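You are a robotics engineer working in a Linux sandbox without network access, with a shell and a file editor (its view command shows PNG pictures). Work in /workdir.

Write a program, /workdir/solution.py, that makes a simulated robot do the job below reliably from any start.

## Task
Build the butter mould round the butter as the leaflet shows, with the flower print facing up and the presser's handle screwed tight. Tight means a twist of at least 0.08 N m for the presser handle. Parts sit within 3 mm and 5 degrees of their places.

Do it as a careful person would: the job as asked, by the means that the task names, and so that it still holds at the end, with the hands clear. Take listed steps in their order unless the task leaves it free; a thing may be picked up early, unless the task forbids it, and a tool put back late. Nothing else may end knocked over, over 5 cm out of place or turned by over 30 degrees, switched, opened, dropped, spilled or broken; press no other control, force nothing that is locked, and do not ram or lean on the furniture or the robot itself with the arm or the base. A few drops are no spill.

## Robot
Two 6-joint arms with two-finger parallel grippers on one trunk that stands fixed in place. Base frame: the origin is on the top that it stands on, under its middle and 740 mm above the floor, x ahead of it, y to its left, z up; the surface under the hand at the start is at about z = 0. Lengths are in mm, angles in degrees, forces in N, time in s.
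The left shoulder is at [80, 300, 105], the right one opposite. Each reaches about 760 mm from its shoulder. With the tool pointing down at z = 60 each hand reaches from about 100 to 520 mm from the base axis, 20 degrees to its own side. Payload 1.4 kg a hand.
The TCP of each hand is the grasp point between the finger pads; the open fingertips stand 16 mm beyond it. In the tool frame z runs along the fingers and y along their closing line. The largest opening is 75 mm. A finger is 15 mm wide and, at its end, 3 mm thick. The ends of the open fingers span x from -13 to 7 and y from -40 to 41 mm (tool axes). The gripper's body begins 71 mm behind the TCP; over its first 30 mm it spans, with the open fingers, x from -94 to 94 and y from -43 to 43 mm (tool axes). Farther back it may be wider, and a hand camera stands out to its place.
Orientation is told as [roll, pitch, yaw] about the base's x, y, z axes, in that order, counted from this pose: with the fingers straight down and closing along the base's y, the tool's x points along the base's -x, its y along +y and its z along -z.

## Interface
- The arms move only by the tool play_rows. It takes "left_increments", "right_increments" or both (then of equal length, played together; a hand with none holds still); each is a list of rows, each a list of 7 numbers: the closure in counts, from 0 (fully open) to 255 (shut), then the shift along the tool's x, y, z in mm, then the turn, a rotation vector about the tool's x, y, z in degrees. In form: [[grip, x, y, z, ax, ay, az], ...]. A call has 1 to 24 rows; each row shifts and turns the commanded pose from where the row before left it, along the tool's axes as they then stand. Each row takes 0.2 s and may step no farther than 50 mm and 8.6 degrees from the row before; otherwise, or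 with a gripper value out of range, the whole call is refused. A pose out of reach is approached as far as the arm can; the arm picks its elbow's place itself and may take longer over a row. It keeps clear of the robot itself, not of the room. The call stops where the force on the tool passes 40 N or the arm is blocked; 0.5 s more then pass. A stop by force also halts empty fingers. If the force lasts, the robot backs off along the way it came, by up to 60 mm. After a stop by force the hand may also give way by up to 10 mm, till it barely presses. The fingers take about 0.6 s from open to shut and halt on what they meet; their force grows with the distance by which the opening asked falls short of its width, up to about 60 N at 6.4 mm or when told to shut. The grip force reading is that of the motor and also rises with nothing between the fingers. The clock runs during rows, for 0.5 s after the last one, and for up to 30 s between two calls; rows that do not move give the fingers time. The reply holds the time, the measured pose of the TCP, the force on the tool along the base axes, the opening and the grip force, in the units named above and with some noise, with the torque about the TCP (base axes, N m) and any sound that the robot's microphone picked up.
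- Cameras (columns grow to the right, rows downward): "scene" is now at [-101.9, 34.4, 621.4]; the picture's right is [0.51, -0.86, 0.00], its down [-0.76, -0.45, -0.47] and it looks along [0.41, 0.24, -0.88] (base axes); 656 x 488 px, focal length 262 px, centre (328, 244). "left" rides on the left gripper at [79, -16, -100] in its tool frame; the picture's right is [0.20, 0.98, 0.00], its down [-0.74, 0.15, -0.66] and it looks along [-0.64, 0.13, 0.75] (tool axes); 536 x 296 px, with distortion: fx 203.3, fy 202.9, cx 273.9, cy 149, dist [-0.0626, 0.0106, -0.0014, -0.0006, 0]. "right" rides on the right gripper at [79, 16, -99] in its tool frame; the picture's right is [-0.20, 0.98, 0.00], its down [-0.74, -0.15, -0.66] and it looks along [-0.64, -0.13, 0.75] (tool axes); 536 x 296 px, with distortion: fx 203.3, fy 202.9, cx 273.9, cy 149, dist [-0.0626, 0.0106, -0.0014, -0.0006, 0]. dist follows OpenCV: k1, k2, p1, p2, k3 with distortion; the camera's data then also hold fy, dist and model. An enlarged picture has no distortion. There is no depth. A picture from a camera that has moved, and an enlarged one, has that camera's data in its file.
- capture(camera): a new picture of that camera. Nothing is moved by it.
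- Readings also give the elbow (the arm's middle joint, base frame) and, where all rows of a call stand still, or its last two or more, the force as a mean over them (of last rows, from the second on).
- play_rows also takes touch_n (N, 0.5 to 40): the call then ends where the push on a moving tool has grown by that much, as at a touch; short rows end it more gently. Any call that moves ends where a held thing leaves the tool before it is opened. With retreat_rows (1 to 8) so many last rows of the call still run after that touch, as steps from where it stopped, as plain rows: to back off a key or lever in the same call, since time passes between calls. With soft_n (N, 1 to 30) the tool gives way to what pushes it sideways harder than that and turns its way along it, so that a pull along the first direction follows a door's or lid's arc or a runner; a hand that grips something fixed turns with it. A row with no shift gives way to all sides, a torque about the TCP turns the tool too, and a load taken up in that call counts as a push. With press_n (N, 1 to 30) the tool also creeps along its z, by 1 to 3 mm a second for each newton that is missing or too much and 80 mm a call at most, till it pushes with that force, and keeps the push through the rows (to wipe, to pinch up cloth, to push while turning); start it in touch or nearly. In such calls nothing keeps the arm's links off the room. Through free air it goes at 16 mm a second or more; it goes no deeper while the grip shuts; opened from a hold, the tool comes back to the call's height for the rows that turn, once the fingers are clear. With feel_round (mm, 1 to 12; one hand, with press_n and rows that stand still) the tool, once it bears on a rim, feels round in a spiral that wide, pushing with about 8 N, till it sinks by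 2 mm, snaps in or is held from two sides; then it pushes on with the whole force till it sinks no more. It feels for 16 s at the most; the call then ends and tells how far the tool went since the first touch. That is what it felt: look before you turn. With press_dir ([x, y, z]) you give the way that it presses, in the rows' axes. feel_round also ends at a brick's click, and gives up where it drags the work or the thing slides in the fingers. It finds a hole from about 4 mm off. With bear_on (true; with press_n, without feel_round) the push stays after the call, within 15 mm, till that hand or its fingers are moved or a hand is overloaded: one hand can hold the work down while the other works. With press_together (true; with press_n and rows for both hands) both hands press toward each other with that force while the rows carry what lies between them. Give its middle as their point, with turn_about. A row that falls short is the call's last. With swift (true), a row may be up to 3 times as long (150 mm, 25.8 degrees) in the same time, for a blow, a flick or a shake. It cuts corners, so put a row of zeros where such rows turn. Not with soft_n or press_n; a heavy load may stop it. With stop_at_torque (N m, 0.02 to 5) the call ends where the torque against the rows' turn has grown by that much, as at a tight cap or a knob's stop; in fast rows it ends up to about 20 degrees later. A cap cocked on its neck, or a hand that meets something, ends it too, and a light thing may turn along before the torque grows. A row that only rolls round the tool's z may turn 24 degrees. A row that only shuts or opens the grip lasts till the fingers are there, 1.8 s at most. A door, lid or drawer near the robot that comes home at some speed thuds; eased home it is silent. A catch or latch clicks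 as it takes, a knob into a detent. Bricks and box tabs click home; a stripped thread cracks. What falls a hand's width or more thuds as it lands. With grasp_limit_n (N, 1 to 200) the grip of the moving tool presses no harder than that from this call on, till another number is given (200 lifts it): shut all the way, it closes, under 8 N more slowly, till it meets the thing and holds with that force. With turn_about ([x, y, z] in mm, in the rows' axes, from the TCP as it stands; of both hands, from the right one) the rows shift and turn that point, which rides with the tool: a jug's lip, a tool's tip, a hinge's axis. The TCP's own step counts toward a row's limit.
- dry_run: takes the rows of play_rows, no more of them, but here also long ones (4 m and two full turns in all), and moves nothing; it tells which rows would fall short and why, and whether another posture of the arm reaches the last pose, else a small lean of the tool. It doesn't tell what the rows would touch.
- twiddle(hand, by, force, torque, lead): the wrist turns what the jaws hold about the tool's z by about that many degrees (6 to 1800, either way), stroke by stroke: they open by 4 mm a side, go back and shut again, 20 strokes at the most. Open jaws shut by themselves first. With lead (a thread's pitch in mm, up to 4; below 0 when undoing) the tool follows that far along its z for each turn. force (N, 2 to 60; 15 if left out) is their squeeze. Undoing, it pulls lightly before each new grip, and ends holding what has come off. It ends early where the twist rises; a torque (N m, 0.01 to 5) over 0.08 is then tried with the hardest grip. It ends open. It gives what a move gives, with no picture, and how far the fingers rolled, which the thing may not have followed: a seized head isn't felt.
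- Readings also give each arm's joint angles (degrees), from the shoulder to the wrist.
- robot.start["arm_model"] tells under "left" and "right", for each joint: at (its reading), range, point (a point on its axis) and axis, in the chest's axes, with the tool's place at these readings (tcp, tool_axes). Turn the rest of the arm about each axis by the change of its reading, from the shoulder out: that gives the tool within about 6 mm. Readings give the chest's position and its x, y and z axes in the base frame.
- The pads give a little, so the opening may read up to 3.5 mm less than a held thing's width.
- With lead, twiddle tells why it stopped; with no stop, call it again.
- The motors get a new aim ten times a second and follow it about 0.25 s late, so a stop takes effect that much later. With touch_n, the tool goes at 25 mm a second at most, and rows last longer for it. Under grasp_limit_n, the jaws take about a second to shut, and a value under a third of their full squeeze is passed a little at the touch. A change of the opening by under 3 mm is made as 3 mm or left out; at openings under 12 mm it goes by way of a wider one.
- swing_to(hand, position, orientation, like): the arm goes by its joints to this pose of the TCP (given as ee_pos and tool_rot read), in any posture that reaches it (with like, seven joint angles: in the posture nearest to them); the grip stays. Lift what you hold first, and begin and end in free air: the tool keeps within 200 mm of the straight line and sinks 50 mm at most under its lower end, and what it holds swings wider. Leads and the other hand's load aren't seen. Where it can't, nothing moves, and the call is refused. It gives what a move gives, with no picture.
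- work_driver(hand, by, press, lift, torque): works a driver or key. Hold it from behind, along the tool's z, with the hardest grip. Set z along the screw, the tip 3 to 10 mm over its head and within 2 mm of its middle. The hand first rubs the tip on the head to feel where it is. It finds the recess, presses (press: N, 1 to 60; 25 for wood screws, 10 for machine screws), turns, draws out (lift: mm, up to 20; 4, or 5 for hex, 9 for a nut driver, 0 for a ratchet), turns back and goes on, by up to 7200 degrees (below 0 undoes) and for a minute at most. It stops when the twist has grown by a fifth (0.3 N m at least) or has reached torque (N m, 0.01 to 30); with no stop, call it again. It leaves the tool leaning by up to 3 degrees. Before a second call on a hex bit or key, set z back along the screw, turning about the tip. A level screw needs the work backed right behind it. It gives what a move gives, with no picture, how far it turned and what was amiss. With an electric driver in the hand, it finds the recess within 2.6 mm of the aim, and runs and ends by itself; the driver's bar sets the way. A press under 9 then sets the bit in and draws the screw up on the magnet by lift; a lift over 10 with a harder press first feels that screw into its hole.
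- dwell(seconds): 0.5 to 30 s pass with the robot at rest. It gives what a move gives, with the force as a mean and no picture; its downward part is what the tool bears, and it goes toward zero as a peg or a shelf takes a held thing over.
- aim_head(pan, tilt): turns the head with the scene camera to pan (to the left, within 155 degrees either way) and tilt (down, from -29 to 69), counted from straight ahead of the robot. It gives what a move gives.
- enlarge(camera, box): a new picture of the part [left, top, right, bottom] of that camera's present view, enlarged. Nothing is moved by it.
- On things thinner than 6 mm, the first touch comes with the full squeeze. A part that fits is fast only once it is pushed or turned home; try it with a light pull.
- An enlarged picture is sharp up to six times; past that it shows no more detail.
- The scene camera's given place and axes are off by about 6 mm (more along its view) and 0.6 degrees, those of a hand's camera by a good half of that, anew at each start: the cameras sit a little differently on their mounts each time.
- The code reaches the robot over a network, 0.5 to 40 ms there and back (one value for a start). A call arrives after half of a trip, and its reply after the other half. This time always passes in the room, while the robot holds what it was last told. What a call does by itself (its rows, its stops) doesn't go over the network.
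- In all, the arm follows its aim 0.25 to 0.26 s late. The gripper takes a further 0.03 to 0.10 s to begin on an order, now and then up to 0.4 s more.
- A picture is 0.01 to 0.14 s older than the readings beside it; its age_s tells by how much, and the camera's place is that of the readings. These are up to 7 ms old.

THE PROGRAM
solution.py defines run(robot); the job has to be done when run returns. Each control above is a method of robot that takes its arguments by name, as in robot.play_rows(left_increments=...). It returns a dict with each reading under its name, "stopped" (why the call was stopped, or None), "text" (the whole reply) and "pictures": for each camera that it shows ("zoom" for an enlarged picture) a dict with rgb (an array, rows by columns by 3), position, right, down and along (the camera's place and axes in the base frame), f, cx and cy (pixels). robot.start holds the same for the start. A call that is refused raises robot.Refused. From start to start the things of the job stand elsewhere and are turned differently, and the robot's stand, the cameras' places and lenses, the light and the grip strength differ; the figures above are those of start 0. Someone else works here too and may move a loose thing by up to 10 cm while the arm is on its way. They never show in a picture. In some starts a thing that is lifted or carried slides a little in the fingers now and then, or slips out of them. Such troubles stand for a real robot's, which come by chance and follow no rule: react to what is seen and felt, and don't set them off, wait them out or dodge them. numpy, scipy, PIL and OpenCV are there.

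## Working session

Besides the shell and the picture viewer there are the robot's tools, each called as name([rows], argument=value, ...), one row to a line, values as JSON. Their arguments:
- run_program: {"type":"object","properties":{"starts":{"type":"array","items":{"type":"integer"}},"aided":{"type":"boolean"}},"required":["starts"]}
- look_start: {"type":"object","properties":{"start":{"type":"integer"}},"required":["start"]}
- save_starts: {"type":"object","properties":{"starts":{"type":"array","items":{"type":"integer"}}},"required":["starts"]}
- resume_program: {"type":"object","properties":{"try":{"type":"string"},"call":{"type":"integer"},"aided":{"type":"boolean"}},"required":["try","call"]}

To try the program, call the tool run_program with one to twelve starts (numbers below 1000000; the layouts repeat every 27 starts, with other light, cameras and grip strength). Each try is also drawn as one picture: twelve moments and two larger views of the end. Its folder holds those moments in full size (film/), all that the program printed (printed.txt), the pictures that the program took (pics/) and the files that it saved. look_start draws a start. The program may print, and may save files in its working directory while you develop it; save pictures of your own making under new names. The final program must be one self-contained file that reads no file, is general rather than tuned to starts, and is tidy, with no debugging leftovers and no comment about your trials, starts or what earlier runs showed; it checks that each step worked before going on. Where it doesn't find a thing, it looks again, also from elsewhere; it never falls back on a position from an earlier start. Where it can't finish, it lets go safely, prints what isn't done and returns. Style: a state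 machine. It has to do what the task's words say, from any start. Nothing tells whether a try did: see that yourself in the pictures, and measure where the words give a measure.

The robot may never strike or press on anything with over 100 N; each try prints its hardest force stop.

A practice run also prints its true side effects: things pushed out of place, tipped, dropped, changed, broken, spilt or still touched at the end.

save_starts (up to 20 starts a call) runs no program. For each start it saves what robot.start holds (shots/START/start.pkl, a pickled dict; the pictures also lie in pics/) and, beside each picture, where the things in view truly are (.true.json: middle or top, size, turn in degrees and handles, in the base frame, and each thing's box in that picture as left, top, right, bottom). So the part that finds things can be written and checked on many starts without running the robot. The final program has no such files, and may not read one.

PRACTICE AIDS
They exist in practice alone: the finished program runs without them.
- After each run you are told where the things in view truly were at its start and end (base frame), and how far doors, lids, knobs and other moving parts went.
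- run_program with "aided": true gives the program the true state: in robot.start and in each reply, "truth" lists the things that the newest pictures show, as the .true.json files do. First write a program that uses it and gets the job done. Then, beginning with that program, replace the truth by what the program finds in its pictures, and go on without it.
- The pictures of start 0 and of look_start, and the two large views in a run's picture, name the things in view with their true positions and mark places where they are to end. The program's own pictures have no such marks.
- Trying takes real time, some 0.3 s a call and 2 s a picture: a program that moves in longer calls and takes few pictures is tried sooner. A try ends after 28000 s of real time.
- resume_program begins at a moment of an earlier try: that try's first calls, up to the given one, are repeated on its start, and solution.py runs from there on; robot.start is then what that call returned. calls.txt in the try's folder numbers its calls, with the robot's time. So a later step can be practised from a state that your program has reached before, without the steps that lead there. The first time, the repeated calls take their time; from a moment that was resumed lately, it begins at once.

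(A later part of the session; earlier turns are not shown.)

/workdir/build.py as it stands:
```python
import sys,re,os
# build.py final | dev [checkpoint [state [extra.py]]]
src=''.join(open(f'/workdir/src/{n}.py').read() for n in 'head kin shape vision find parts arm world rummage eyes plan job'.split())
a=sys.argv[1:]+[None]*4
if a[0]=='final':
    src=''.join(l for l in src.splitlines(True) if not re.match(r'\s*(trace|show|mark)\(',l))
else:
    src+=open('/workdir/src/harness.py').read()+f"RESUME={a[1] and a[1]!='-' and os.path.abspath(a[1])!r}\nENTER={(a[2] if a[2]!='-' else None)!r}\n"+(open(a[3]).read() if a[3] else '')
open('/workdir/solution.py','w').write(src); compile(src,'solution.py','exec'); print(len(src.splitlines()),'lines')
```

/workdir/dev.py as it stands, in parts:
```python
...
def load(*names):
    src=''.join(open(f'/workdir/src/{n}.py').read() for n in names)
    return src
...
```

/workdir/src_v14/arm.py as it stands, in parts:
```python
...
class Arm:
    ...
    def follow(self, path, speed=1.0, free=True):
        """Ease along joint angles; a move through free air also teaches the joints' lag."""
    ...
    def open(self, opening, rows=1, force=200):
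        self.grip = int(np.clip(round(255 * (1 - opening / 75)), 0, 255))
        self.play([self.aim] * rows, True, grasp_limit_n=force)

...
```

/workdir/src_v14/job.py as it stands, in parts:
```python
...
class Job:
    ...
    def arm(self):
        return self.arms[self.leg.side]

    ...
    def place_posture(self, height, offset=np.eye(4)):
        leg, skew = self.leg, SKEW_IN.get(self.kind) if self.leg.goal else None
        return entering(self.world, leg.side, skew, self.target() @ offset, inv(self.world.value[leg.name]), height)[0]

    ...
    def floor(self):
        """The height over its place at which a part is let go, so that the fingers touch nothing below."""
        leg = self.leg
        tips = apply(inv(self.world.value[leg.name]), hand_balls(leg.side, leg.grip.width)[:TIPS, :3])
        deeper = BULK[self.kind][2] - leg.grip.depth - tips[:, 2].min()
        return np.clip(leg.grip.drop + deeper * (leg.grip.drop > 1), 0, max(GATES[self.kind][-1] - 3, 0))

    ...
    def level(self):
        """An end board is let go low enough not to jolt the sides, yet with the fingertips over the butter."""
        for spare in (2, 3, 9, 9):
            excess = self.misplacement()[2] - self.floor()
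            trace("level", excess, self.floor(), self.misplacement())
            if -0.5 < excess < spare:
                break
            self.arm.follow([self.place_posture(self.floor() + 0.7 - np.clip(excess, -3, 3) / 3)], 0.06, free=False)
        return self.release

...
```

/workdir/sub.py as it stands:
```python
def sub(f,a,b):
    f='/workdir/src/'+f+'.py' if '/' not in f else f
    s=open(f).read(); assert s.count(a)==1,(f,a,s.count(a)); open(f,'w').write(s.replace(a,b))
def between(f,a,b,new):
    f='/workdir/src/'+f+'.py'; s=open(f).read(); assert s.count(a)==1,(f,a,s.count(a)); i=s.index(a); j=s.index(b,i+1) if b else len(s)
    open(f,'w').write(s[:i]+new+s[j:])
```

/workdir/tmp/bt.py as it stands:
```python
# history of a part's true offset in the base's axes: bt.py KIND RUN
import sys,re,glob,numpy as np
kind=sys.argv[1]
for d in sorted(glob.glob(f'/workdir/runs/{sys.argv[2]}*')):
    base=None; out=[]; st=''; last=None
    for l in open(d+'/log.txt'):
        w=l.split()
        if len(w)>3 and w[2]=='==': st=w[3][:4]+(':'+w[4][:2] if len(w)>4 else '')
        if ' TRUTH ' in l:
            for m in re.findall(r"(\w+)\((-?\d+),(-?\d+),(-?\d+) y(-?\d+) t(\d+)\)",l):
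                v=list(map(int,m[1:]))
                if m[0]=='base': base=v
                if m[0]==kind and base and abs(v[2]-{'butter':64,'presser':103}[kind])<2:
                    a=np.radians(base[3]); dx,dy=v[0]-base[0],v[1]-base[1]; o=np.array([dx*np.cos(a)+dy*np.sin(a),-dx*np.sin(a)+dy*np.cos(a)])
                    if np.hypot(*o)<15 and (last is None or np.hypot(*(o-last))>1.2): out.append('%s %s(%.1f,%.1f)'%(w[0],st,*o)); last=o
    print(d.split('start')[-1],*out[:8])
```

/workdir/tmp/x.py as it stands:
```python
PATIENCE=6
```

```bash
cd /workdir; PYTHONPATH=. python3 - <<'E'
from sub import *
sub('job','''        for spare in (2, 3, 9, 9):
''','''        height = self.floor() + 0.7
        for spare in (2, 3, 9, 9):
''')
sub('job','''            self.arm.follow([self.place_posture(self.floor() + 0.7 - np.clip(excess, -3, 3) / 3)], 0.06, free=False)
''','''            height -= np.clip(excess - 0.7, -3, 3) / 3
            self.arm.follow([self.place_posture(height)], 0.06, free=False)
''')
E
python3 build.py dev - - tmp/x.py
```

```text
2634 lines
```

run_program(starts=[270,271,272,273,274,275,276,277,278,279,280,281], aided=true)

```text
start 270: the program ran to its end; ended at 1200 s after 841 calls; force stops 0; side effects: none; picture: runs/063_start270/film.png
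truly, at the start (base frame, mm): butter mould base middle [431.0, 371.0, 18.0], turned -9.0 degrees; flower print plate middle [83.0, 105.0, 6.0], turned -102.0 degrees; chilled butter block middle [480.0, 195.0, 24.0], turned -103.0 degrees; grooved side board middle [220.0, 466.0, 46.0], turned -122.0 degrees; end board middle [118.0, 475.0, 42.0], turned -32.0 degrees; clamping yoke middle [367.0, 770.0, 21.0], turned 70.0 degrees; grooved side board middle [181.0, 490.0, 46.0], turned -122.0 degrees; end board middle [167.0, 554.0, 42.0], turned -32.0 degrees; clamping yoke middle [242.0, 655.0, 21.0], turned -59.0 degrees; presser plate middle [168.0, -52.0, 15.0], turned 24.0 degrees; presser handle middle [343.0, -37.0, 17.0], turned -58.0 degrees; milk setting bowl middle [538.0, -160.0, 42.0], turned -94.0 degrees; butter saucer middle [311.0, 88.0, 6.0], turned -94.0 degrees; leaflet middle [682.0, 300.0, 133.0], turned -94.0 degrees; board rack middle [181.0, 490.0, 11.0], turned -122.0 degrees
truly, at the end (base frame, mm): butter mould base middle [431.0, 371.0, 18.0], turned -9.0 degrees; grooved side board middle [425.0, 339.0, 58.0], turned 171.0 degrees; end board middle [491.0, 362.0, 62.0], turned 171.0 degrees; clamping yoke middle [512.0, 358.0, 87.0], turned 171.0 degrees; grooved side board middle [436.0, 403.0, 58.0], turned -9.0 degrees; end board middle [369.0, 380.0, 62.0], turned -9.0 degrees; clamping yoke middle [349.0, 385.0, 87.0], turned -9.0 degrees; presser plate middle [429.0, 372.0, 103.0], turned 169.0 degrees; presser handle middle [429.0, 372.0, 130.0], turned 115.0 degrees
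The mould is built and its handle is tight.

start 271: the program ran to its end; ended at 1095 s after 855 calls; force stops 0; side effects: none; picture: runs/063_start271/film.png
truly, at the start (base frame, mm): butter mould base middle [309.0, 75.0, 18.0], turned -98.0 degrees; flower print plate middle [182.0, -327.0, 6.0], turned -25.0 degrees; chilled butter block middle [238.0, -162.0, 28.0], turned -111.0 degrees; grooved side board middle [416.0, 346.0, 46.0], turned -99.0 degrees; end board middle [318.0, 314.0, 42.0], turned -9.0 degrees; clamping yoke middle [345.0, 550.0, 21.0], turned -129.0 degrees; grooved side board middle [371.0, 353.0, 46.0], turned -99.0 degrees; end board middle [333.0, 406.0, 42.0], turned -9.0 degrees; clamping yoke middle [517.0, 483.0, 21.0], turned -102.0 degrees; presser plate middle [115.0, 10.0, 15.0], turned 73.0 degrees; presser handle middle [396.0, -113.0, 17.0], turned 37.0 degrees; milk setting bowl middle [444.0, -456.0, 42.0], turned -105.0 degrees; butter saucer middle [238.0, -162.0, 6.0], turned -111.0 degrees; leaflet middle [586.0, -85.0, 133.0], turned -101.0 degrees; board rack middle [371.0, 353.0, 11.0], turned -99.0 degrees
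truly, at the end (base frame, mm): butter mould base middle [309.0, 75.0, 18.0], turned -98.0 degrees; chilled butter block middle [309.0, 76.0, 64.0], turned -98.0 degrees; grooved side board middle [342.0, 70.0, 58.0], turned -98.0 degrees; end board middle [301.0, 13.0, 62.0], turned -99.0 degrees; clamping yoke middle [321.0, 156.0, 87.0], turned -98.0 degrees; grooved side board middle [278.0, 79.0, 58.0], turned 82.0 degrees; end board middle [317.0, 136.0, 62.0], turned -99.0 degrees; clamping yoke middle [298.0, -7.0, 87.0], turned -98.0 degrees; presser plate middle [310.0, 76.0, 103.0], turned 80.0 degrees; presser handle middle [310.0, 76.0, 130.0], turned 176.0 degrees
The mould is built and its handle is tight.

start 272: the program ran to its end; ended at 1077 s after 773 calls; force stops 0; side effects: none; picture: runs/063_start272/film.png
truly, at the start (base frame, mm): butter mould base middle [401.0, 66.0, 18.0], turned -155.0 degrees; flower print plate middle [137.0, -109.0, 6.0], turned 170.0 degrees; chilled butter block middle [338.0, -191.0, 28.0], turned -82.0 degrees; grooved side board middle [368.0, 398.0, 46.0], turned -93.0 degrees; end board middle [274.0, 355.0, 42.0], turned -3.0 degrees; clamping yoke middle [453.0, 494.0, 21.0], turned -172.0 degrees; grooved side board middle [322.0, 400.0, 46.0], turned -93.0 degrees; end board middle [278.0, 449.0, 42.0], turned -3.0 degrees; clamping yoke middle [364.0, 561.0, 21.0], turned 37.0 degrees; presser plate middle [208.0, -382.0, 15.0], turned -151.0 degrees; presser handle middle [374.0, -370.0, 17.0], turned -23.0 degrees; butter saucer middle [338.0, -191.0, 6.0], turned -82.0 degrees; board rack middle [322.0, 400.0, 11.0], turned -93.0 degrees; milk setting bowl middle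 [592.0, -390.0, 42.0], turned -92.0 degrees; cream crock middle [642.0, 559.0, 97.0], turned -92.0 degrees
truly, at the end (base frame, mm): butter mould base middle [401.0, 66.0, 18.0], turned -155.0 degrees; chilled butter block middle [401.0, 66.0, 64.0], turned 24.0 degrees; grooved side board middle [415.0, 36.0, 58.0], turned -156.0 degrees; end board middle [458.0, 91.0, 62.0], turned -156.0 degrees; clamping yoke middle [477.0, 100.0, 87.0], turned 24.0 degrees; grooved side board middle [388.0, 95.0, 58.0], turned 24.0 degrees; end board middle [345.0, 41.0, 62.0], turned -156.0 degrees; clamping yoke middle [326.0, 32.0, 87.0], turned -156.0 degrees; presser plate middle [400.0, 65.0, 103.0], turned -157.0 degrees; presser handle middle [400.0, 65.0, 130.0], turned 4.0 degrees
The mould is built and its handle is tight.

start 273: the program ran to its end; ended at 1274 s after 905 calls; force stops 0; side effects: none; picture: runs/063_start273/film.png
truly, at the start (base frame, mm): butter mould base middle [398.0, -45.0, 18.0], turned -11.0 degrees; flower print plate middle [119.0, -172.0, 6.0], turned 173.0 degrees; chilled butter block middle [194.0, 60.0, 24.0], turned 63.0 degrees; grooved side board middle [461.0, 156.0, 46.0], turned -114.0 degrees; end board middle [358.0, 150.0, 42.0], turned -24.0 degrees; clamping yoke middle [418.0, 333.0, 21.0], turned -71.0 degrees; grooved side board middle [419.0, 175.0, 46.0], turned -114.0 degrees; end board middle [396.0, 236.0, 42.0], turned -24.0 degrees; presser plate middle [160.0, -415.0, 15.0], turned 62.0 degrees; presser handle middle [348.0, -429.0, 17.0], turned -117.0 degrees; butter saucer middle [333.0, -264.0, 6.0], turned -91.0 degrees; board rack middle [419.0, 175.0, 11.0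], turned -114.0 degrees; cream crock middle [606.0, 449.0, 97.0], turned -91.0 degrees; milk setting bowl middle [573.0, -500.0, 42.0], turned -91.0 degrees; leaflet middle [655.0, -58.0, 133.0], turned -92.0 degrees
truly, at the end (base frame, mm): butter mould base middle [398.0, -45.0, 18.0], turned -11.0 degrees; flower print plate middle [398.0, -44.0, 34.0], turned -11.0 degrees; chilled butter block middle [397.0, -44.0, 64.0], turned 170.0 degrees; grooved side board middle [392.0, -77.0, 58.0], turned 169.0 degrees; end board middle [337.0, -34.0, 62.0], turned -11.0 degrees; clamping yoke middle [317.0, -29.0, 87.0], turned 169.0 degrees; grooved side board middle [404.0, -13.0, 58.0], turned -11.0 degrees; end board middle [459.0, -56.0, 62.0], turned -11.0 degrees; clamping yoke middle [480.0, -61.0, 87.0], turned 169.0 degrees; presser plate middle [399.0, -45.0, 103.0], turned 167.0 degrees; presser handle middle [399.0, -45.0, 130.0], turned -95.0 degrees
The mould is built and its handle is tight.

start 274: the program ran to its end; ended at 1257 s after 894 calls; force stops 0; side effects: none; picture: runs/063_start274/film.png
truly, at the start (base frame, mm): butter mould base middle [300.0, -52.0, 18.0], turned -79.0 degrees; flower print plate middle [125.0, -114.0, 6.0], turned 102.0 degrees; chilled butter block middle [483.0, -107.0, 24.0], turned -139.0 degrees; grooved side board middle [380.0, 219.0, 46.0], turned -74.0 degrees; end board middle [304.0, 149.0, 42.0], turned 16.0 degrees; clamping yoke middle [14.0, 159.0, 21.0], turned 45.0 degrees; grooved side board middle [336.0, 206.0, 46.0], turned -74.0 degrees; end board middle [279.0, 239.0, 42.0], turned 16.0 degrees; clamping yoke middle [306.0, 400.0, 21.0], turned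 -82.0 degrees; presser plate middle [450.0, -443.0, 15.0], turned 136.0 degrees; presser handle middle [253.0, -307.0, 17.0], turned -124.0 degrees; butter saucer middle [398.0, -287.0, 6.0], turned -81.0 degrees; board rack middle [336.0, 206.0, 11.0], turned -74.0 degrees; cream crock middle [539.0, 464.0, 97.0], turned -81.0 degrees; milk setting bowl middle [675.0, -476.0, 42.0], turned -81.0 degrees; leaflet middle [682.0, 81.0, 133.0], turned -82.0 degrees
truly, at the end (base frame, mm): butter mould base middle [300.0, -52.0, 18.0], turned -79.0 degrees; chilled butter block middle [300.0, -52.0, 64.0], turned -78.0 degrees; grooved side board middle [268.0, -58.0, 58.0], turned 101.0 degrees; end board middle [312.0, -112.0, 62.0], turned -79.0 degrees; clamping yoke middle [315.0, -133.0, 87.0], turned -79.0 degrees; grooved side board middle [331.0, -46.0, 58.0], turned -79.0 degrees; end board middle [288.0, 9.0, 62.0], turned 101.0 degrees; clamping yoke middle [283.0, 30.0, 87.0], turned -79.0 degrees; presser plate middle [299.0, -50.0, 103.0], turned -81.0 degrees; presser handle middle [299.0, -50.0, 130.0], turned -125.0 degrees
The mould is built and its handle is tight.

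start 275: the program ran to its end; ended at 1103 s after 830 calls; force stops 0; side effects: none; picture: runs/063_start275/film.png
truly, at the start (base frame, mm): butter mould base middle [335.0, -59.0, 18.0], turned -2.0 degrees; flower print plate middle [182.0, -191.0, 6.0], turned -172.0 degrees; chilled butter block middle [438.0, -198.0, 24.0], turned -33.0 degrees; grooved side board middle [275.0, 170.0, 46.0], turned -99.0 degrees; end board middle [177.0, 138.0, 42.0], turned -9.0 degrees; clamping yoke middle [416.0, 333.0, 21.0], turned -83.0 degrees; grooved side board middle [229.0, 177.0, 46.0], turned -99.0 degrees; end board middle [191.0, 231.0, 42.0], turned -9.0 degrees; clamping yoke middle [386.0, 213.0, 21.0], turned -170.0 degrees; presser plate middle [263.0, -444.0, 15.0], turned -2.0 degrees; presser handle middle [409.0, -402.0, 17.0], turned 73.0 degrees; butter saucer middle [367.0, -286.0, 6.0], turned -85.0 degrees; board rack middle [229.0, 177.0, 11.0], turned -99.0 degrees; cream crock middle [604.0, 412.0, 97.0], turned -89.0 degrees; leaflet middle [616.0, -154.0, 133.0], turned -92.0 degrees; milk setting bowl middle [611.0, -538.0, 42.0], turned -89.0 degrees
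truly, at the end (base frame, mm): butter mould base middle [334.0, -59.0, 18.0], turned -2.0 degrees; chilled butter block middle [334.0, -59.0, 64.0], turned -2.0 degrees; grooved side board middle [335.0, -27.0, 58.0], turned -2.0 degrees; end board middle [272.0, -58.0, 62.0], turned -2.0 degrees; clamping yoke middle [251.0, -56.0, 87.0], turned 178.0 degrees; grooved side board middle [333.0, -91.0, 58.0], turned 178.0 degrees; end board middle [395.0, -62.0, 62.0], turned -2.0 degrees; clamping yoke middle [417.0, -62.0, 87.0], turned 178.0 degrees; presser plate middle [333.0, -59.0, 103.0], turned -4.0 degrees; presser handle middle [333.0, -59.0, 130.0], turned -142.0 degrees
The mould is built and its handle is tight.

start 276: the program ran to its end; ended at 1247 s after 946 calls; force stops 0; side effects: none; picture: runs/063_start276/film.png
truly, at the start (base frame, mm): butter mould base middle [391.0, 300.0, 18.0], turned -12.0 degrees; flower print plate middle [31.0, 143.0, 6.0], turned -149.0 degrees; chilled butter block middle [180.0, 218.0, 24.0], turned -60.0 degrees; grooved side board middle [363.0, 528.0, 46.0], turned -125.0 degrees; end board middle [261.0, 542.0, 42.0], turned -35.0 degrees; clamping yoke middle [140.0, 638.0, 21.0], turned -6.0 degrees; grooved side board middle [325.0, 554.0, 46.0], turned -125.0 degrees; end board middle [315.0, 619.0, 42.0], turned -35.0 degrees; clamping yoke middle [308.0, 703.0, 21.0], turned -108.0 degrees; presser plate middle [181.0, -155.0, 15.0], turned 21.0 degrees; presser handle middle [403.0, 104.0, 17.0], turned 97.0 degrees; milk setting bowl middle [501.0, -244.0, 42.0], turned -96.0 degrees; leaflet middle [646.0, 222.0, 133.0], turned -93.0 degrees; board rack middle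 [325.0, 554.0, 11.0], turned -125.0 degrees; butter saucer middle [280.0, 9.0, 6.0], turned -96.0 degrees
truly, at the end (base frame, mm): butter mould base middle [391.0, 300.0, 18.0], turned -12.0 degrees; chilled butter block middle [390.0, 300.0, 64.0], turned -11.0 degrees; grooved side board middle [398.0, 331.0, 58.0], turned -12.0 degrees; end board middle [332.0, 313.0, 62.0], turned -12.0 degrees; clamping yoke middle [310.0, 318.0, 87.0], turned -12.0 degrees; grooved side board middle [385.0, 268.0, 58.0], turned 168.0 degrees; end board middle [452.0, 287.0, 62.0], turned -12.0 degrees; clamping yoke middle [472.0, 282.0, 87.0], turned -12.0 degrees; presser plate middle [392.0, 300.0, 103.0], turned 166.0 degrees; presser handle middle [392.0, 300.0, 130.0], turned -15.0 degrees
The mould is built and its handle is tight.

start 277: the program ran to its end; ended at 1157 s after 850 calls; force stops 0; side effects: none; picture: runs/063_start277/film.png
truly, at the start (base frame, mm): butter mould base middle [356.0, -161.0, 18.0], turned 18.0 degrees; flower print plate middle [172.0, -372.0, 6.0], turned 119.0 degrees; chilled butter block middle [456.0, -327.0, 24.0], turned -91.0 degrees; grooved side board middle [389.0, 65.0, 46.0], turned -104.0 degrees; end board middle [288.0, 42.0, 42.0], turned -14.0 degrees; clamping yoke middle [234.0, 316.0, 21.0], turned -160.0 degrees; grooved side board middle [344.0, 76.0, 46.0], turned -104.0 degrees; end board middle [312.0, 133.0, 42.0], turned -14.0 degrees; clamping yoke middle [165.0, 47.0, 21.0], turned 177.0 degrees; presser plate middle [157.0, -606.0, 15.0], turned 134.0 degrees; presser handle middle [370.0, -656.0, 17.0], turned -20.0 degrees; butter saucer middle [356.0, -454.0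, 6.0], turned -85.0 degrees; cream crock middle [551.0, 285.0, 97.0], turned -85.0 degrees; board rack middle [344.0, 76.0, 11.0], turned -104.0 degrees; leaflet middle [634.0, -133.0, 133.0], turned -89.0 degrees; milk setting bowl middle [620.0, -663.0, 42.0], turned -85.0 degrees
truly, at the end (base frame, mm): butter mould base middle [356.0, -161.0, 18.0], turned 18.0 degrees; chilled butter block middle [355.0, -160.0, 64.0], turned 18.0 degrees; grooved side board middle [346.0, -130.0, 58.0], turned 18.0 degrees; end board middle [297.0, -180.0, 62.0], turned 18.0 degrees; clamping yoke middle [434.0, -136.0, 87.0], turned -162.0 degrees; grooved side board middle [365.0, -192.0, 58.0], turned -163.0 degrees; end board middle [414.0, -143.0, 62.0], turned 18.0 degrees; clamping yoke middle [276.0, -186.0, 87.0], turned -162.0 degrees; presser plate middle [356.0, -161.0, 103.0], turned -164.0 degrees; presser handle middle [356.0, -161.0, 130.0], turned -166.0 degrees
The mould is built and its handle is tight.

start 278: the program ran to its end; ended at 1366 s after 1004 calls; force stops 0; side effects: none; picture: runs/063_start278/film.png
truly, at the start (base frame, mm): butter mould base middle [492.0, 172.0, 18.0], turned -175.0 degrees; flower print plate middle [267.0, 42.0, 6.0], turned -102.0 degrees; chilled butter block middle [192.0, 86.0, 24.0], turned 63.0 degrees; grooved side board middle [461.0, 492.0, 46.0], turned -105.0 degrees; end board middle [360.0, 470.0, 42.0], turned -15.0 degrees; clamping yoke middle [148.0, 438.0, 21.0], turned -141.0 degrees; grooved side board middle [417.0, 504.0, 46.0], turned -105.0 degrees; end board middle [385.0, 561.0, 42.0], turned -15.0 degrees; clamping yoke middle [558.0, 560.0, 21.0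], turned 168.0 degrees; presser plate middle [100.0, -71.0, 15.0], turned -11.0 degrees; presser handle middle [265.0, -203.0, 17.0], turned 8.0 degrees; milk setting bowl middle [550.0, -294.0, 42.0], turned -102.0 degrees; board rack middle [417.0, 504.0, 11.0], turned -105.0 degrees; butter saucer middle [359.0, -18.0, 6.0], turned -102.0 degrees
truly, at the end (base frame, mm): butter mould base middle [492.0, 172.0, 18.0], turned -175.0 degrees; chilled butter block middle [491.0, 173.0, 64.0], turned -176.0 degrees; grooved side board middle [488.0, 205.0, 58.0], turned 5.0 degrees; end board middle [553.0, 177.0, 62.0], turned -175.0 degrees; clamping yoke middle [409.0, 166.0, 87.0], turned -175.0 degrees; grooved side board middle [494.0, 140.0, 58.0], turned -175.0 degrees; end board middle [430.0, 167.0, 62.0], turned -175.0 degrees; clamping yoke middle [574.0, 179.0, 87.0], turned 5.0 degrees; presser plate middle [490.0, 172.0, 103.0], turned 3.0 degrees; presser handle middle [490.0, 172.0, 130.0], turned -82.0 degrees
The mould is built and its handle is tight.

start 279: the program ran to its end; ended at 1103 s after 797 calls; force stops 0; side effects: none; picture: runs/063_start279/film.png
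truly, at the start (base frame, mm): butter mould base middle [420.0, -217.0, 18.0], turned -89.0 degrees; flower print plate middle [280.0, -700.0, 6.0], turned 57.0 degrees; chilled butter block middle [233.0, -198.0, 24.0], turned -69.0 degrees; grooved side board middle [200.0, 59.0, 46.0], turned -52.0 degrees; end board middle [156.0, -35.0, 42.0], turned 38.0 degrees; clamping yoke middle [418.0, 142.0, 21.0], turned -174.0 degrees; grooved side board middle [163.0, 31.0, 46.0], turned -52.0 degrees; end board middle [98.0, 40.0, 42.0], turned 38.0 degrees; clamping yoke middle [316.0, 124.0, 21.0], turned -6.0 degrees; presser plate middle [177.0, -556.0, 15.0], turned -69.0 degrees; presser handle middle [390.0, -689.0, 17.0], turned 26.0 degrees; butter saucer middle [346.0, -479.0, 6.0], turned -87.0 degrees; leaflet middle [649.0, -256.0, 133.0], turned -98.0 degrees; cream crock middle [567.0, 253.0, 97.0], turned -87.0 degrees; board rack middle [163.0, 31.0, 11.0], turned -52.0 degrees
truly, at the end (base frame, mm): butter mould base middle [420.0, -217.0, 18.0], turned -89.0 degrees; grooved side board middle [452.0, -216.0, 58.0], turned -89.0 degrees; end board middle [419.0, -155.0, 62.0], turned -89.0 degrees; clamping yoke middle [418.0, -133.0, 87.0], turned 91.0 degrees; grooved side board middle [388.0, -217.0, 58.0], turned 91.0 degrees; end board middle [421.0, -278.0, 62.0], turned -89.0 degrees; clamping yoke middle [421.0, -300.0, 87.0], turned -89.0 degrees; presser plate middle [420.0, -215.0, 103.0], turned -91.0 degrees; presser handle middle [420.0, -215.0, 130.0], turned 32.0 degrees
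The mould is built and its handle is tight.

start 280: the program ran to its end; ended at 1235 s after 943 calls; force stops 0; side effects: none; picture: runs/063_start280/film.png
truly, at the start (base frame, mm): butter mould base middle [301.0, -212.0, 18.0], turned 178.0 degrees; flower print plate middle [79.0, -611.0, 6.0], turned -68.0 degrees; chilled butter block middle [243.0, -376.0, 24.0], turned -156.0 degrees; grooved side board middle [370.0, 47.0, 46.0], turned -68.0 degrees; end board middle [302.0, -31.0, 42.0], turned 22.0 degrees; clamping yoke middle [292.0, 244.0, 21.0], turned -88.0 degrees; grooved side board middle [327.0, 30.0, 46.0], turned -68.0 degrees; end board middle [267.0, 56.0, 42.0], turned 22.0 degrees; clamping yoke middle [164.0, -77.0, 21.0], turned -134.0 degrees; presser plate middle [237.0, -694.0, 15.0], turned -92.0 degrees; presser handle middle [206.0, -542.0, 17.0], turned 12.0 degrees; leaflet middle [610.0, -365.0, 133.0], turned -91.0 degrees; butter saucer middle [335.0, -520.0, 6.0], turned -89.0 degrees; board rack middle [327.0, 30.0, 11.0], turned -68.0 degrees; cream crock middle [584.0, 203.0, 97.0], turned -89.0 degrees
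truly, at the end (base frame, mm): butter mould base middle [301.0, -212.0, 18.0], turned 178.0 degrees; chilled butter block middle [301.0, -211.0, 64.0], turned 177.0 degrees; grooved side board middle [302.0, -180.0, 58.0], turned -3.0 degrees; end board middle [239.0, -209.0, 62.0], turned -2.0 degrees; clamping yoke middle [218.0, -208.0, 87.0], turned 177.0 degrees; grooved side board middle [300.0, -244.0, 58.0], turned 177.0 degrees; end board middle [362.0, -214.0, 62.0], turned -2.0 degrees; clamping yoke middle [384.0, -216.0, 87.0], turned -3.0 degrees; presser plate middle [300.0, -212.0, 102.0], turned -4.0 degrees; presser handle middle [300.0, -212.0, 129.0], turned 64.0 degrees
The mould is built and its handle is tight.

start 281: the program ran to its end; ended at 1258 s after 918 calls; force stops 0; side effects: none; picture: runs/063_start281/film.png
truly, at the start (base frame, mm): butter mould base middle [297.0, -202.0, 18.0], turned 17.0 degrees; flower print plate middle [91.0, -433.0, 6.0], turned -4.0 degrees; chilled butter block middle [359.0, -631.0, 24.0], turned -25.0 degrees; grooved side board middle [389.0, 41.0, 46.0], turned -126.0 degrees; end board middle [287.0, 57.0, 42.0], turned -36.0 degrees; clamping yoke middle [146.0, 116.0, 21.0], turned 27.0 degrees; grooved side board middle [352.0, 68.0, 46.0], turned -126.0 degrees; end board middle [342.0, 133.0, 42.0], turned -36.0 degrees; clamping yoke middle [408.0, 260.0, 21.0], turned 163.0 degrees; presser plate middle [230.0, -718.0, 15.0], turned 106.0 degrees; presser handle middle [446.0, -436.0, 17.0], turned 177.0 degrees; leaflet middle [583.0, -301.0, 133.0], turned -89.0 degrees; butter saucer middle [347.0, -460.0, 6.0], turned -90.0 degrees; cream crock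 middle [604.0, 260.0, 97.0], turned -90.0 degrees; board rack middle [352.0, 68.0, 11.0], turned -126.0 degrees; milk setting bowl middle [591.0, -690.0, 42.0], turned -90.0 degrees
truly, at the end (base frame, mm): butter mould base middle [297.0, -202.0, 18.0], turned 17.0 degrees; chilled butter block middle [296.0, -201.0, 64.0], turned 17.0 degrees; grooved side board middle [288.0, -170.0, 58.0], turned 16.0 degrees; end board middle [238.0, -219.0, 62.0], turned 16.0 degrees; clamping yoke middle [376.0, -178.0, 87.0], turned 16.0 degrees; grooved side board middle [306.0, -232.0, 58.0], turned -164.0 degrees; end board middle [356.0, -184.0, 62.0], turned -164.0 degrees; clamping yoke middle [217.0, -225.0, 87.0], turned 16.0 degrees; presser plate middle [296.0, -202.0, 103.0], turned -165.0 degrees; presser handle middle [296.0, -202.0, 130.0], turned 75.0 degrees
The mould is built and its handle is tight.
```

```bash
cd /workdir; cp -r src src_v15; grep -H "SETBACK\|Error" runs/063_*/log.txt | cut -c1-150; python3 tmp/bt.py butter 063; grep -H " level " runs/063_*/log.txt | grep -v == | cut -c10-52 | awk '{printf "%s %s %s | ", $1,$2,$5} END{print ""}' | sed 's/\/log.txt://g;s/start//g'; grep "stroke\|regrip \|pushed" runs/063_start280/log.txt | grep -v == | tail -22 | cut -c1-170; grep TRUTH runs/063_start280/log.txt | grep -o "^ *[0-9]* \|presser([^)]*)" | paste - - | awk '$2!=p{print; p=$2}' | tail -25
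```

```text
runs/063_start273/log.txt:  32    50 SETBACK the plate is not under the hand
runs/063_start273/log.txt: 222   286 SETBACK the right arm stopped: stopped in row 7 (right hand): the held thing left the tool; the commanded pose is
runs/063_start274/log.txt:  32    49 SETBACK the plate is not under the hand
runs/063_start274/log.txt: 646   921 SETBACK the right arm stopped: stopped in row 23 (right hand): the held thing left the tool; the commanded pose i
runs/063_start276/log.txt:  98   131 SETBACK the butter is not under the hand
runs/063_start276/log.txt: 158   202 SETBACK the butter does not sit right
runs/063_start277/log.txt: 110   125 SETBACK the butter does not sit right
runs/063_start278/log.txt: 142   154 SETBACK the butter does not sit right
runs/063_start280/log.txt:  39    58 SETBACK the right arm stopped: stopped in row 9 (right hand): the held thing left the tool; the commanded pose is
runs/063_start280/log.txt: 124   138 SETBACK the right arm stopped: stopped in row 9 (right hand): the held thing left the tool; the commanded pose is
runs/063_start280/log.txt: 189   212 SETBACK the butter does not sit right
270 153 rele:bu(0.3,-2.0) 195 line:si(0.0,0.0) 638 scre:ha(0.8,1.1)
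271 147 line:bu(-0.0,-0.0)
272 96 line:bu(-0.4,-0.9)
273 125 line:bu(-1.4,1.8)
274 132 line:bu(-0.4,-2.0) 142 rele:bu(0.0,0.0)
275 104 rele:bu(-1.0,-1.0)
276 146 rele:bu(1.7,1.4) 206 rele:bu(-0.8,-1.2)
277 98 rele:bu(-0.6,1.3)
278 130 rele:bu(2.9,-1.3) 166 gras:bu(1.8,-2.2) 177 line:bu(2.0,-0.2) 178 line:bu(1.8,-2.2) 179 line:bu(1.0,-0.1) 180 line:bu(0.8,-2.1) 325 rele:si(1.9,-1.2)
279 96 line:bu(1.0,-1.0) 98 line:bu(1.0,2.0) 102 line:bu(1.0,-0.0) 113 line:bu(-0.0,-1.0) 119 rele:bu(-1.0,0.0)
280 177 rele:bu(3.1,-1.9) 230 rele:bu(0.0,0.0)
281 153 rele:bu(-0.7,1.2)
270 341 0.64 | 270 398 1.56 | 271 308 0.70 | 271 353 2.10 | 271 354 0.60 | 272 230 2.21 | 272 231 -0.44 | 272 289 1.23 | 273 337 2.05 | 273 338 -0.29 | 273 386 -0.41 | 274 320 4.00 | 274 321 3.17 | 274 322 2.30 | 274 390 2.69 | 274 391 0.15 | 275 279 0.59 | 275 328 1.94 | 276 380 0.76 | 276 424 -0.20 | 277 294 2.73 | 277 295 0.31 | 277 347 3.96 | 277 348 2.50 | 278 386 0.09 | 278 454 2.68 | 278 455 3.21 | 278 456 0.53 | 279 265 1.41 | 279 308 0.99 | 280 400 1.39 | 280 446 2.03 | 280 447 1.25 | 281 352 3.35 | 281 353 1.53 | 281 434 2.68 | 281 435 1.14 | 
 765   995 regrip 8.08 lean 0.00 139.90 False [ 1.08  0.23 84.89  0.02  0.03 -1.3 ]
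 784  1020 stroke 8.86 29 [4 5 7 8 9 6 4 9] [1.5, -0.7, 0.7] 17.10 [-1.51  0.59  6.83]
 791  1028   ERR regrip handle [-0.1   0.43  0.46] tilt 0.40 0
 791  1028 regrip 7.02 lean 0.00 140.95 False [ 1.13 -0.43 84.94  0.01 -0.01 -1.5 ]
 809  1052 stroke 6.92 43 [9 6 7 8 7 7 3 4] [4.2, 0.9, 1.3] 16.20 [-0.94 -0.1   7.  ]
 816  1060   ERR regrip handle [ 0.25 -0.72  0.39] tilt 0.35 0
 816  1060 regrip 5.91 lean 0.00 141.08 False [ 1.37  0.37 84.99 -0.04 -0.03 -1.58]
 834  1085 stroke 5.94 57 [6 2 5 9 4 5 6 6] [2.3, 0.4, 0.2] 15.50 [-0.81  0.79  5.66]
 841  1093   ERR regrip handle [-0.37 -0.38  0.22] tilt 0.42 0
 841  1093 regrip 4.75 lean 0.00 141.23 False [ 0.78  0.71 84.98 -0.04 -0.03 -1.14]
 859  1117 stroke 4.65 71 [5 6 8 9 7 7 9 6] [2.0, -1.4, 0.2] 15.30 [-1.02  0.93  4.55]
 866  1125   ERR regrip handle [ 0.32 -0.16 -0.11] tilt 0.41 0
 866  1125 regrip 3.45 lean 0.00 140.73 False [ 1.51 -0.   84.93  0.02 -0.02 -1.29]
 884  1149 stroke 3.32 85 [10  8  8  8  2  7  8  3] [2.1, 1.5, 1.6] 15.00 [-0.23 -0.42  3.14]
 891  1157   ERR regrip handle [-0.23 -0.56 -0.04] tilt 0.38 0
 891  1157 regrip 2.47 lean 0.00 140.90 False [ 0.92  0.61 84.99 -0.02 -0.04 -1.28]
 909  1181 stroke 2.84 99 [7 8 8 8 8 7 2 6] [2.6, 0.3, -0.4] 16.60 [-1.49  0.38  2.31]
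 916  1189   ERR regrip handle [ 0.58  0.2  -0.31] tilt 0.29 0
 916  1189 regrip 1.25 lean 0.00 140.70 False [ 1.68  0.33 84.94 -0.   -0.02 -1.76]
 933  1212 stroke 0.99 112 [ 6  8  9 14 20 15 34 24] [4.2, -0.1, 1.2] 16.50 [-1.84  0.43  0.18]
 940  1220   ERR regrip handle [ 0.4  -0.33 -0.32] tilt 0.34 0
 940  1220 regrip 0.26 lean 0.00 129.64 True [ 1.59 -0.17 84.92  0.04  0.   -1.77]
presser(300,-211,102 y-2 t0)	 896 
presser(299,-210,102 y-4 t0)	 897 
 898 	presser(300,-210,102 y-4 t0)
 899 	 900 
presser(301,-211,102 y-4 t0)	 901 
 902 	presser(300,-211,102 y-4 t0)
 903 	 904 
presser(300,-210,102 y-4 t0)	 905 
 909 	presser(299,-212,102 y-4 t1)
 911 	presser(300,-212,102 y-4 t0)
 918 	presser(299,-212,102 y-3 t0)
 919 	presser(301,-211,102 y-3 t0)
 920 	 921 
presser(300,-211,102 y-4 t0)	 922 
 923 	presser(301,-210,102 y-4 t0)
 924 	presser(301,-211,102 y-4 t0)
 925 	 926 
presser(300,-211,102 y-4 t0)	 927 
 928 	 929 
 930 	presser(300,-212,102 y-5 t1)
 931 	presser(300,-211,102 y-5 t1)
 932 	presser(300,-212,102 y-5 t1)
 933 	presser(300,-212,103 y-5 t1)
 934 	presser(299,-212,103 y-4 t2)
 935 	presser(300,-212,102 y-4 t0)
```

```bash
cd /workdir; grep TRUTH runs/063_start280/log.txt | grep -o "presser([^)]*)\|butter([^)]*)\|plate([^)]*)" | uniq | awk '!s[$0]++' | head -70 | tr '\n' ' '; echo; grep " butter [0-9]" runs/063_start280/log.txt | head; python3 - <<'E'
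import json,glob
s=set()
for f in sorted(glob.glob('shots/*/pics/*scene*.true.json')):
    for t in (lambda d:d if isinstance(d,list) else d.get('things',d))(json.load(open(f))):
        if 'butter block' in t['name']: s.add((f.split('/')[1],str(t.get('size')),t['middle'][2]))
print(sorted(s))
E
```

```text
plate(79,-611,6 y-68 t0) butter(243,-376,24 y-156 t0) presser(237,-694,15 y-92 t0) plate(77,-612,6 y-67 t0) plate(79,-612,27 y-67 t1) plate(165,-573,6 y-77 t0) plate(164,-572,25 y-77 t0) plate(301,-210,78 y-2 t1) plate(301,-212,54 y-2 t1) plate(301,-212,53 y-2 t1) plate(302,-212,47 y-2 t1) plate(301,-212,41 y-2 t1) plate(301,-212,44 y-2 t1) plate(302,-211,45 y-2 t0) plate(301,-212,45 y-2 t0) plate(302,-212,44 y-2 t0) plate(301,-212,34 y-2 t0) butter(244,-376,24 y-156 t0) butter(244,-377,41 y-156 t0) butter(300,-329,24 y-175 t90) butter(300,-328,24 y-174 t90) butter(298,-327,39 y-174 t90) butter(300,-214,92 y178 t90) butter(302,-212,76 y177 t90) butter(299,-209,73 y177 t91) butter(299,-209,69 y177 t91) butter(299,-210,69 y177 t91) butter(298,-210,64 y178 t90) butter(298,-209,64 y178 t90) butter(290,-213,76 y178 t89) butter(259,-211,93 y177 t90) butter(297,-212,72 y178 t90) butter(299,-212,71 y177 t90) butter(300,-211,72 y177 t90) butter(299,-211,67 y177 t90) butter(301,-212,64 y178 t90) butter(301,-212,64 y177 t90) butter(301,-211,64 y177 t90) presser(238,-694,15 y-92 t0) presser(239,-694,30 y-92 t0) presser(301,-210,149 y-2 t0) presser(300,-211,124 y-2 t1) presser(301,-211,115 y-2 t1) presser(300,-212,112 y-2 t1) presser(301,-212,104 y-2 t0) presser(301,-213,102 y-2 t0) butter(301,-211,63 y177 t90) presser(300,-212,101 y-2 t0) presser(300,-212,102 y-3 t0) presser(300,-212,101 y-3 t0) presser(300,-211,101 y-3 t0) presser(300,-212,102 y-4 t0) presser(300,-212,101 y-4 t0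) presser(300,-212,101 y-3 t1) presser(299,-211,101 y-3 t1) presser(299,-212,101 y-3 t1) presser(300,-212,102 y-4 t1) presser(299,-211,102 y-3 t0) presser(299,-211,101 y-3 t0) presser(299,-210,101 y-2 t0) presser(299,-210,101 y-3 t0) presser(299,-211,102 y-3 t1) presser(299,-210,102 y-3 t0) presser(300,-211,102 y-4 t1) presser(300,-211,102 y-4 t0) presser(300,-211,102 y-3 t0) presser(301,-210,102 y-3 t0) presser(300,-210,102 y-3 t0) presser(300,-209,102 y-3 t0) presser(302,-209,102 y-2 t0) 
  45    65  note s butter 0.98 0.98 95 0.14 [ 0.1  -0.29 -0.37 -0.01  0.01 -0.  ] True
  76    99  note r butter 0.79 0.72 31 0.30 [-0.14  0.97 -0.45  0.08  0.01 -0.03] True
 114   126  note r butter 0.98 0.98 41 0.17 [-0.16  0.08  0.17 -0.    0.02 -0.02] True
 117   127  note r butter 0.98 0.97 52 0.35 [-0.08  0.18 -0.44 -0.    0.03 -0.06] True
 117   127  note r butter 0.98 0.98 47 0.21 [ 0.05 -0.02 -0.25  0.01 -0.01 -0.03] True
 122   134 butter 45.10 45.30 3.40
 140   148 RUMMAGE butter 0 [ 298.57 -323.96   24.86]
 146   167 RUMMAGE butter 1 [ 299.   -324.63   24.32]
 148   167  note r butter 0.97 0.97 32 0.26 [-0.59  0.51 -0.65  0.68 -0.28  0.66] True
 148   167  note r butter 0.99 0.98 56 0.38 [-0.04  0.04 -0.19  0.14 -0.22  0.79] TrueTraceback (most recent call last):
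  File "<stdin>", line 5, in <module>
KeyError: 'middle'
```

```bash
cd /workdir; grep " butter 4[0-9]\." runs/06[23]_*/log.txt | cut -c10-80 | sed 's/\/log.txt://' | tr '\n' '|'; echo; grep -n -i "butter" src/parts.py src/rummage.py src/eyes.py src/plan.py src/world.py src/find.py | cut -c1-220; python3 - <<'E'
import json,glob
s=set()
for f in sorted(glob.glob('shots/*/pics/*scene*.true.json'))[:50]:
    d=json.load(open(f))
    for t in (d if isinstance(d,list) else d.get('things',d)):
        if 'butter block' in t['name']: s.add(str(t.get('size'))); last=t
print(sorted(s)); print(last)
E
```

```text
start254 124   144 butter 45.10 45.50 3.60|start255  80    97 butter 45.10 45.40 3.60|start255 138   154 butter 45.10 44.50 6.50|start261 135   155 butter 45.10 45.20 3.50|start262  85   115 butter 45.10 44.50 6.20|start263  95   131 butter 45.10 44.20 7.70|start264  79    92 butter 45.10 45.30 3.80|start265 104   127 butter 45.10 44.30 7.40|start266 106   126 butter 45.10 45.20 3.90|start267  87   103 butter 45.10 45.30 2.90|start268 120   146 butter 45.10 45.20 4.20|start269  83    95 butter 45.10 45.30 3.90|start282  83    98 butter 45.10 45.40 3.80|start282 149   158 butter 45.10 44.30 7.60|start270 133   171 butter 45.10 45.20 3.20|start271 134   147 butter 45.10 45.30 3.30|start272  83    96 butter 45.10 45.40 4.20|start273 116   141 butter 45.10 45.10 4.50|start274 119   156 butter 45.10 44.40 7.10|start275  86    94 butter 45.10 44.70 5.80|start276 128   169 butter 45.10 45.40 3.70|start276 184   224 butter 45.10 44.20 7.90|start277  81    93 butter 45.10 45.50 3.50|start278  99   110 butter 45.10 45.40 4.00|start278 166   175 butter 45.10 44.70 5.70|start279  83    98 butter 45.10 45.20 3.00|start280 122   134 butter 45.10 45.30 3.40|start280 159   180 butter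 45.10 44.70 12.10|start280 213   232 butter 45.10 45.50 6.00|start281 129   152 butter 45.10 45.20 4.20|
src/parts.py:41:    "butter": Shape().rounded("butter", (-52, 52, -23.5, 23.5, 0, 48), 4),
src/parts.py:55:BULK = {"base": (130, 70, 25, 0), "plate": (54, 25, 12, 0), "butter": (52, 23.5, 48, 0), "side": (100, 6, 76, 0),
src/parts.py:66:PLACES = {"plate": shift(z=25), "butter": shift(z=37), "side A": flat(0, 32, 0, 17), "side B": flat(0, -32, 180, 17),
src/parts.py:71:USUAL_REST = {"base": shift(z=3), "butter": shift(z=2), "handle": LYING}
src/rummage.py:7:            ("presser", "pale", (-54, 54, -25, 25, 0, 15)), ("butter", "butter", (-51, 51, -22.5, 22.5, 1, 47)))}}
src/rummage.py:9:         "brass": "wood", "butter": "yellow", "white": "white"}
src/eyes.py:5:LOOSE = ["leaflet", "crock", "bowl", "base", "rack", "butter", "saucer", "plate", "presser", "yoke 1", "yoke 2", "handle"]
src/eyes.py:11:    if kind == "butter":
src/eyes.py:24:    later, count = {"plate": ("butter", 1), "butter": ("side", 2), "side": ("yoke", 2), "end": ("side", 2),
src/eyes.py:144:            elif kind in ("plate", "butter"):
src/eyes.py:220:        height, lean = {"handle": (0.7, 2.0), "butter": (2.0, 0.3)}.get(kind, (0.2, 0.1))
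src/eyes.py:266:                              if n not in leaving and (kind_of(n), kind) != ("saucer", "butter")] + world.limb_corners())
src/eyes.py:316:            if kind == "butter":
src/eyes.py:383:        alike = turn("x", np.arange(0, 360, 90)) if kind == "butter" else FLIPS[:2 if kind in ("end", "plate") else 1]
src/plan.py:9:GATES = {"plate": [7], "butter": [-1.5], "side": [8], "end": [68], "yoke": [30, 8], "presser": [8], "handle": [14]}
src/plan.py:12:SKEW_OUT = {"yoke": (36, [0], [25]), "butter": (24, [0, 30], [10, 20]), "plate": (6, [0, 10], [4, 12]),
src/plan.py:50:    "butter": pinch(TOP["butter"], 47, 32),
src/plan.py:72:    for R in Rotation.create_group("O").as_matrix().round() if kind not in ("butter", "handle") else []:
src/find.py:60:    return boxy("dark" if kind in ("yoke", "handle") else "yellow" if kind == "butter" else "wood", x / 2, y / 2, z, 6)
src/find.py:66:    "butter": boxy("yellow", 52, 23.5, 48, 7), "saucer": boxy("white", 75, 45, 10, 9),
['[104.0, 47.0, 48.0]']
{'name': 'chilled butter block', 'centre': [233.0, -198.0, 24.0], 'size': [104.0, 47.0, 48.0], 'yaw': -69.0, 'tilt': 0, 'foot_top_z': [0.0, 48.0], 'box': [322, 224, 359, 261]}
```

```bash
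cd /workdir; ls runs/063_start280 | head -20; ls runs/063_start280/pics | awk 'NR>=40 && NR<=100' | tr '\n' ' '; cat ov.py | head -20
```

```text
calls.txt
ck
film
film.png
log.txt
ov
pics
printed.txt
solution.py
038_right.png 039_zoom.json 039_zoom.png 050_scene.json 050_scene.png 051_zoom.json 051_zoom.png 052_zoom.json 052_zoom.png 053_zoom.json 053_zoom.png 054_zoom.json 054_zoom.png 055_zoom.json 055_zoom.png 056_zoom.json 056_zoom.png 057_zoom.json 057_zoom.png 058_zoom.json 058_zoom.png 059_zoom.json 059_zoom.png 060_zoom.json 060_zoom.png 061_zoom.json 061_zoom.png 062_zoom.json 062_zoom.png 063_zoom.json 063_zoom.png 068_right.json 068_right.png 070_right.json 070_right.png 071_right.json 071_right.png 073_zoom.json 073_zoom.png 076_right.json 076_right.png 078_right.json 078_right.png 079_zoom.json 079_zoom.png 089_right.json 089_right.png 092_right.json 092_right.png 093_zoom.json 093_zoom.png 094_zoom.json 094_zoom.png 096_right.json 096_right.png 097_zoom.json 097_zoom.png 098_zoom.json 098_zoom.png 102_right.json 102_right.png import sys,glob
from PIL import Image
# ov.py RUN COLS call numbers... -> tmp/a.png
fs=[f'{glob.glob("runs/"+sys.argv[1]+"*")[0]}/ov/{int(n):04d}.jpg' for n in sys.argv[3:]]; cols=int(sys.argv[2])
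ims=[Image.open(f) for f in fs]; w=min(804,1500//cols); h=w*444//804
W=Image.new('RGB',(w*cols,h*((len(ims)+cols-1)//cols)))
for k,i in enumerate(ims): i.thumbnail((w,h),Image.LANCZOS); W.paste(i,(w*(k%cols),h*(k//cols)))
W.save('tmp/a.png')
```

```bash
cd /workdir; ls runs/063_start280/pics | grep png | awk -F_ '$1>=112 && $1<=190' | tr '\n' ' '; cat mont.py | head
```

```text
113_right.png 114_zoom.png 115_zoom.png 122_right.png 123_zoom.png 124_zoom.png 126_right.png 127_zoom.png 128_zoom.png 132_right.png 134_right.png 135_zoom.png 148_scene.png 149_zoom.png 150_zoom.png 151_zoom.png 152_zoom.png 153_zoom.png 154_zoom.png 155_zoom.png 156_zoom.png 157_zoom.png 158_zoom.png 159_zoom.png 160_zoom.png 165_right.png 167_right.png 168_right.png 169_zoom.png 173_right.png 175_right.png 176_zoom.png 185_right.png 187_right.png 188_zoom.png 189_zoom.png import sys
from PIL import Image
out,cols=sys.argv[1],int(sys.argv[2]); fs=sys.argv[3:]
ims=[Image.open(f).convert('RGB') for f in fs]
w=max(i.width for i in ims);h=max(i.height for i in ims)
W=Image.new('RGB',(w*cols,h*((len(ims)+cols-1)//cols)))
for k,i in enumerate(ims): W.paste(i,(w*(k%cols),h*(k//cols)))
W.save(out)
```

```bash
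cd /workdir; p=runs/063_start280/pics; python3 mont.py tmp/a.png 2 $p/134_right.png $p/135_zoom.png $p/169_zoom.png $p/176_zoom.png; sed -n 370,411p src/eyes.py; sed -n 5,30p src/eyes.py
```

```text
                sightings = [world.sight(view, name, 0) for view in views]
                outcomes.append((sum((s.support - 0.4) * s.amount for s in sightings), agreement, world.saved()))
        _, agreement, best = max(outcomes, key=lambda outcome: outcome[0])
        world.restore(best if agreement > 0.42 else before)
        trace("adopt", name, agreement, np.array([o[0] for o in outcomes]).round())
        if agreement > 0.42:
            self.lay(name, self.right_way_up(views[-1], name))
            self.weigh(views, name, 0)
        return agreement > 0.42

    def right_way_up(self, view, name):
        """Among the poses in which a part has the same outline, the most upright; the print plate's flower tells its top."""
        kind, middle = kind_of(name), centre(kind_of(name))
        alike = turn("x", np.arange(0, 360, 90)) if kind == "butter" else FLIPS[:2 if kind in ("end", "plate") else 1]
        T = max(self.world.pose(name) @ middle @ alike @ inv(middle), key=lambda U: U[2, 2])
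        if kind == "plate":
            facing = T if apply(inv(T), view.T[:3, 3])[2] > 6 else T @ middle @ FLIPS[1] @ inv(middle)
            return facing if flowered(view, facing) else facing @ middle @ FLIPS[1] @ inv(middle)
        return T

    def discover(self, view, any_way=False):
        """Search a view for all that is not known yet."""
        world = self.world
        for name in LOOSE + list(IN_RACK) * any_way:
            kind = kind_of(name)
            if name in world.value or name in self.fallen or kind in SCENERY and view is not self.table:
                continue
            if name == "rack":
                for board in sorted(IN_RACK.keys() - world.value.keys()):
                    world.put(board, IN_RACK[board], spread([2, 0.6, 0.2, 1, 0.1, 0.3]), "rack")
            if not self.search(view, name, [USUAL_REST.get(kind, np.eye(4))] + (toppled(kind) if any_way and kind in GATES else [])):
                world.forget(name)

    def survey(self):
        """Look over the table with the head: is all still where it was, and where is what is not known yet?"""
        view = self.snap("scene")
        view.maps = colour_maps(view)
        if self.table is None:
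            view.maps["top"] = table_top(view, cover(view, self.world.limb_corners()))
            self.table = view
        self.review(view)
        self.discover(view)
LOOSE = ["leaflet", "crock", "bowl", "base", "rack", "butter", "saucer", "plate", "presser", "yoke 1", "yoke 2", "handle"]
SCENERY = {"leaflet": 0.12, "crock": 0.12, "bowl": 0.12, "saucer": 0.6}


def seated(kind):
    """The play that a part has in its place."""
    if kind == "butter":
        return spread([2.5, 1.5, 0.2, 0.2, 0.2, 1.5])
    return spread([0.8, 0.6, 0.2, 1.2 if BULK[kind][1] < 10 else 0.2, 0.2, 0.7])


def askew(kind, T):
    """The guess that a part has not quite found its way into its place."""
    return T, spread([3, 1, 3, 6, 1.5, 0.5] if kind == "side" else [4, 3, 4, 3, 3, 3]), 0.15


def shut_in(world, name):
    """Whether other parts hold this one in its place."""
    kinds = [kind_of(n) for n in world.things() if world.parent[n] in ("base", "presser")]
    later, count = {"plate": ("butter", 1), "butter": ("side", 2), "side": ("yoke", 2), "end": ("side", 2),
                    "yoke": ("presser", 1)}.get(kind_of(name), ("handle", 1))
    return kinds.count(later) >= count


def flowered(view, T):
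    """Whether the top of the print plate, at this pose, shows the dark flower."""
```

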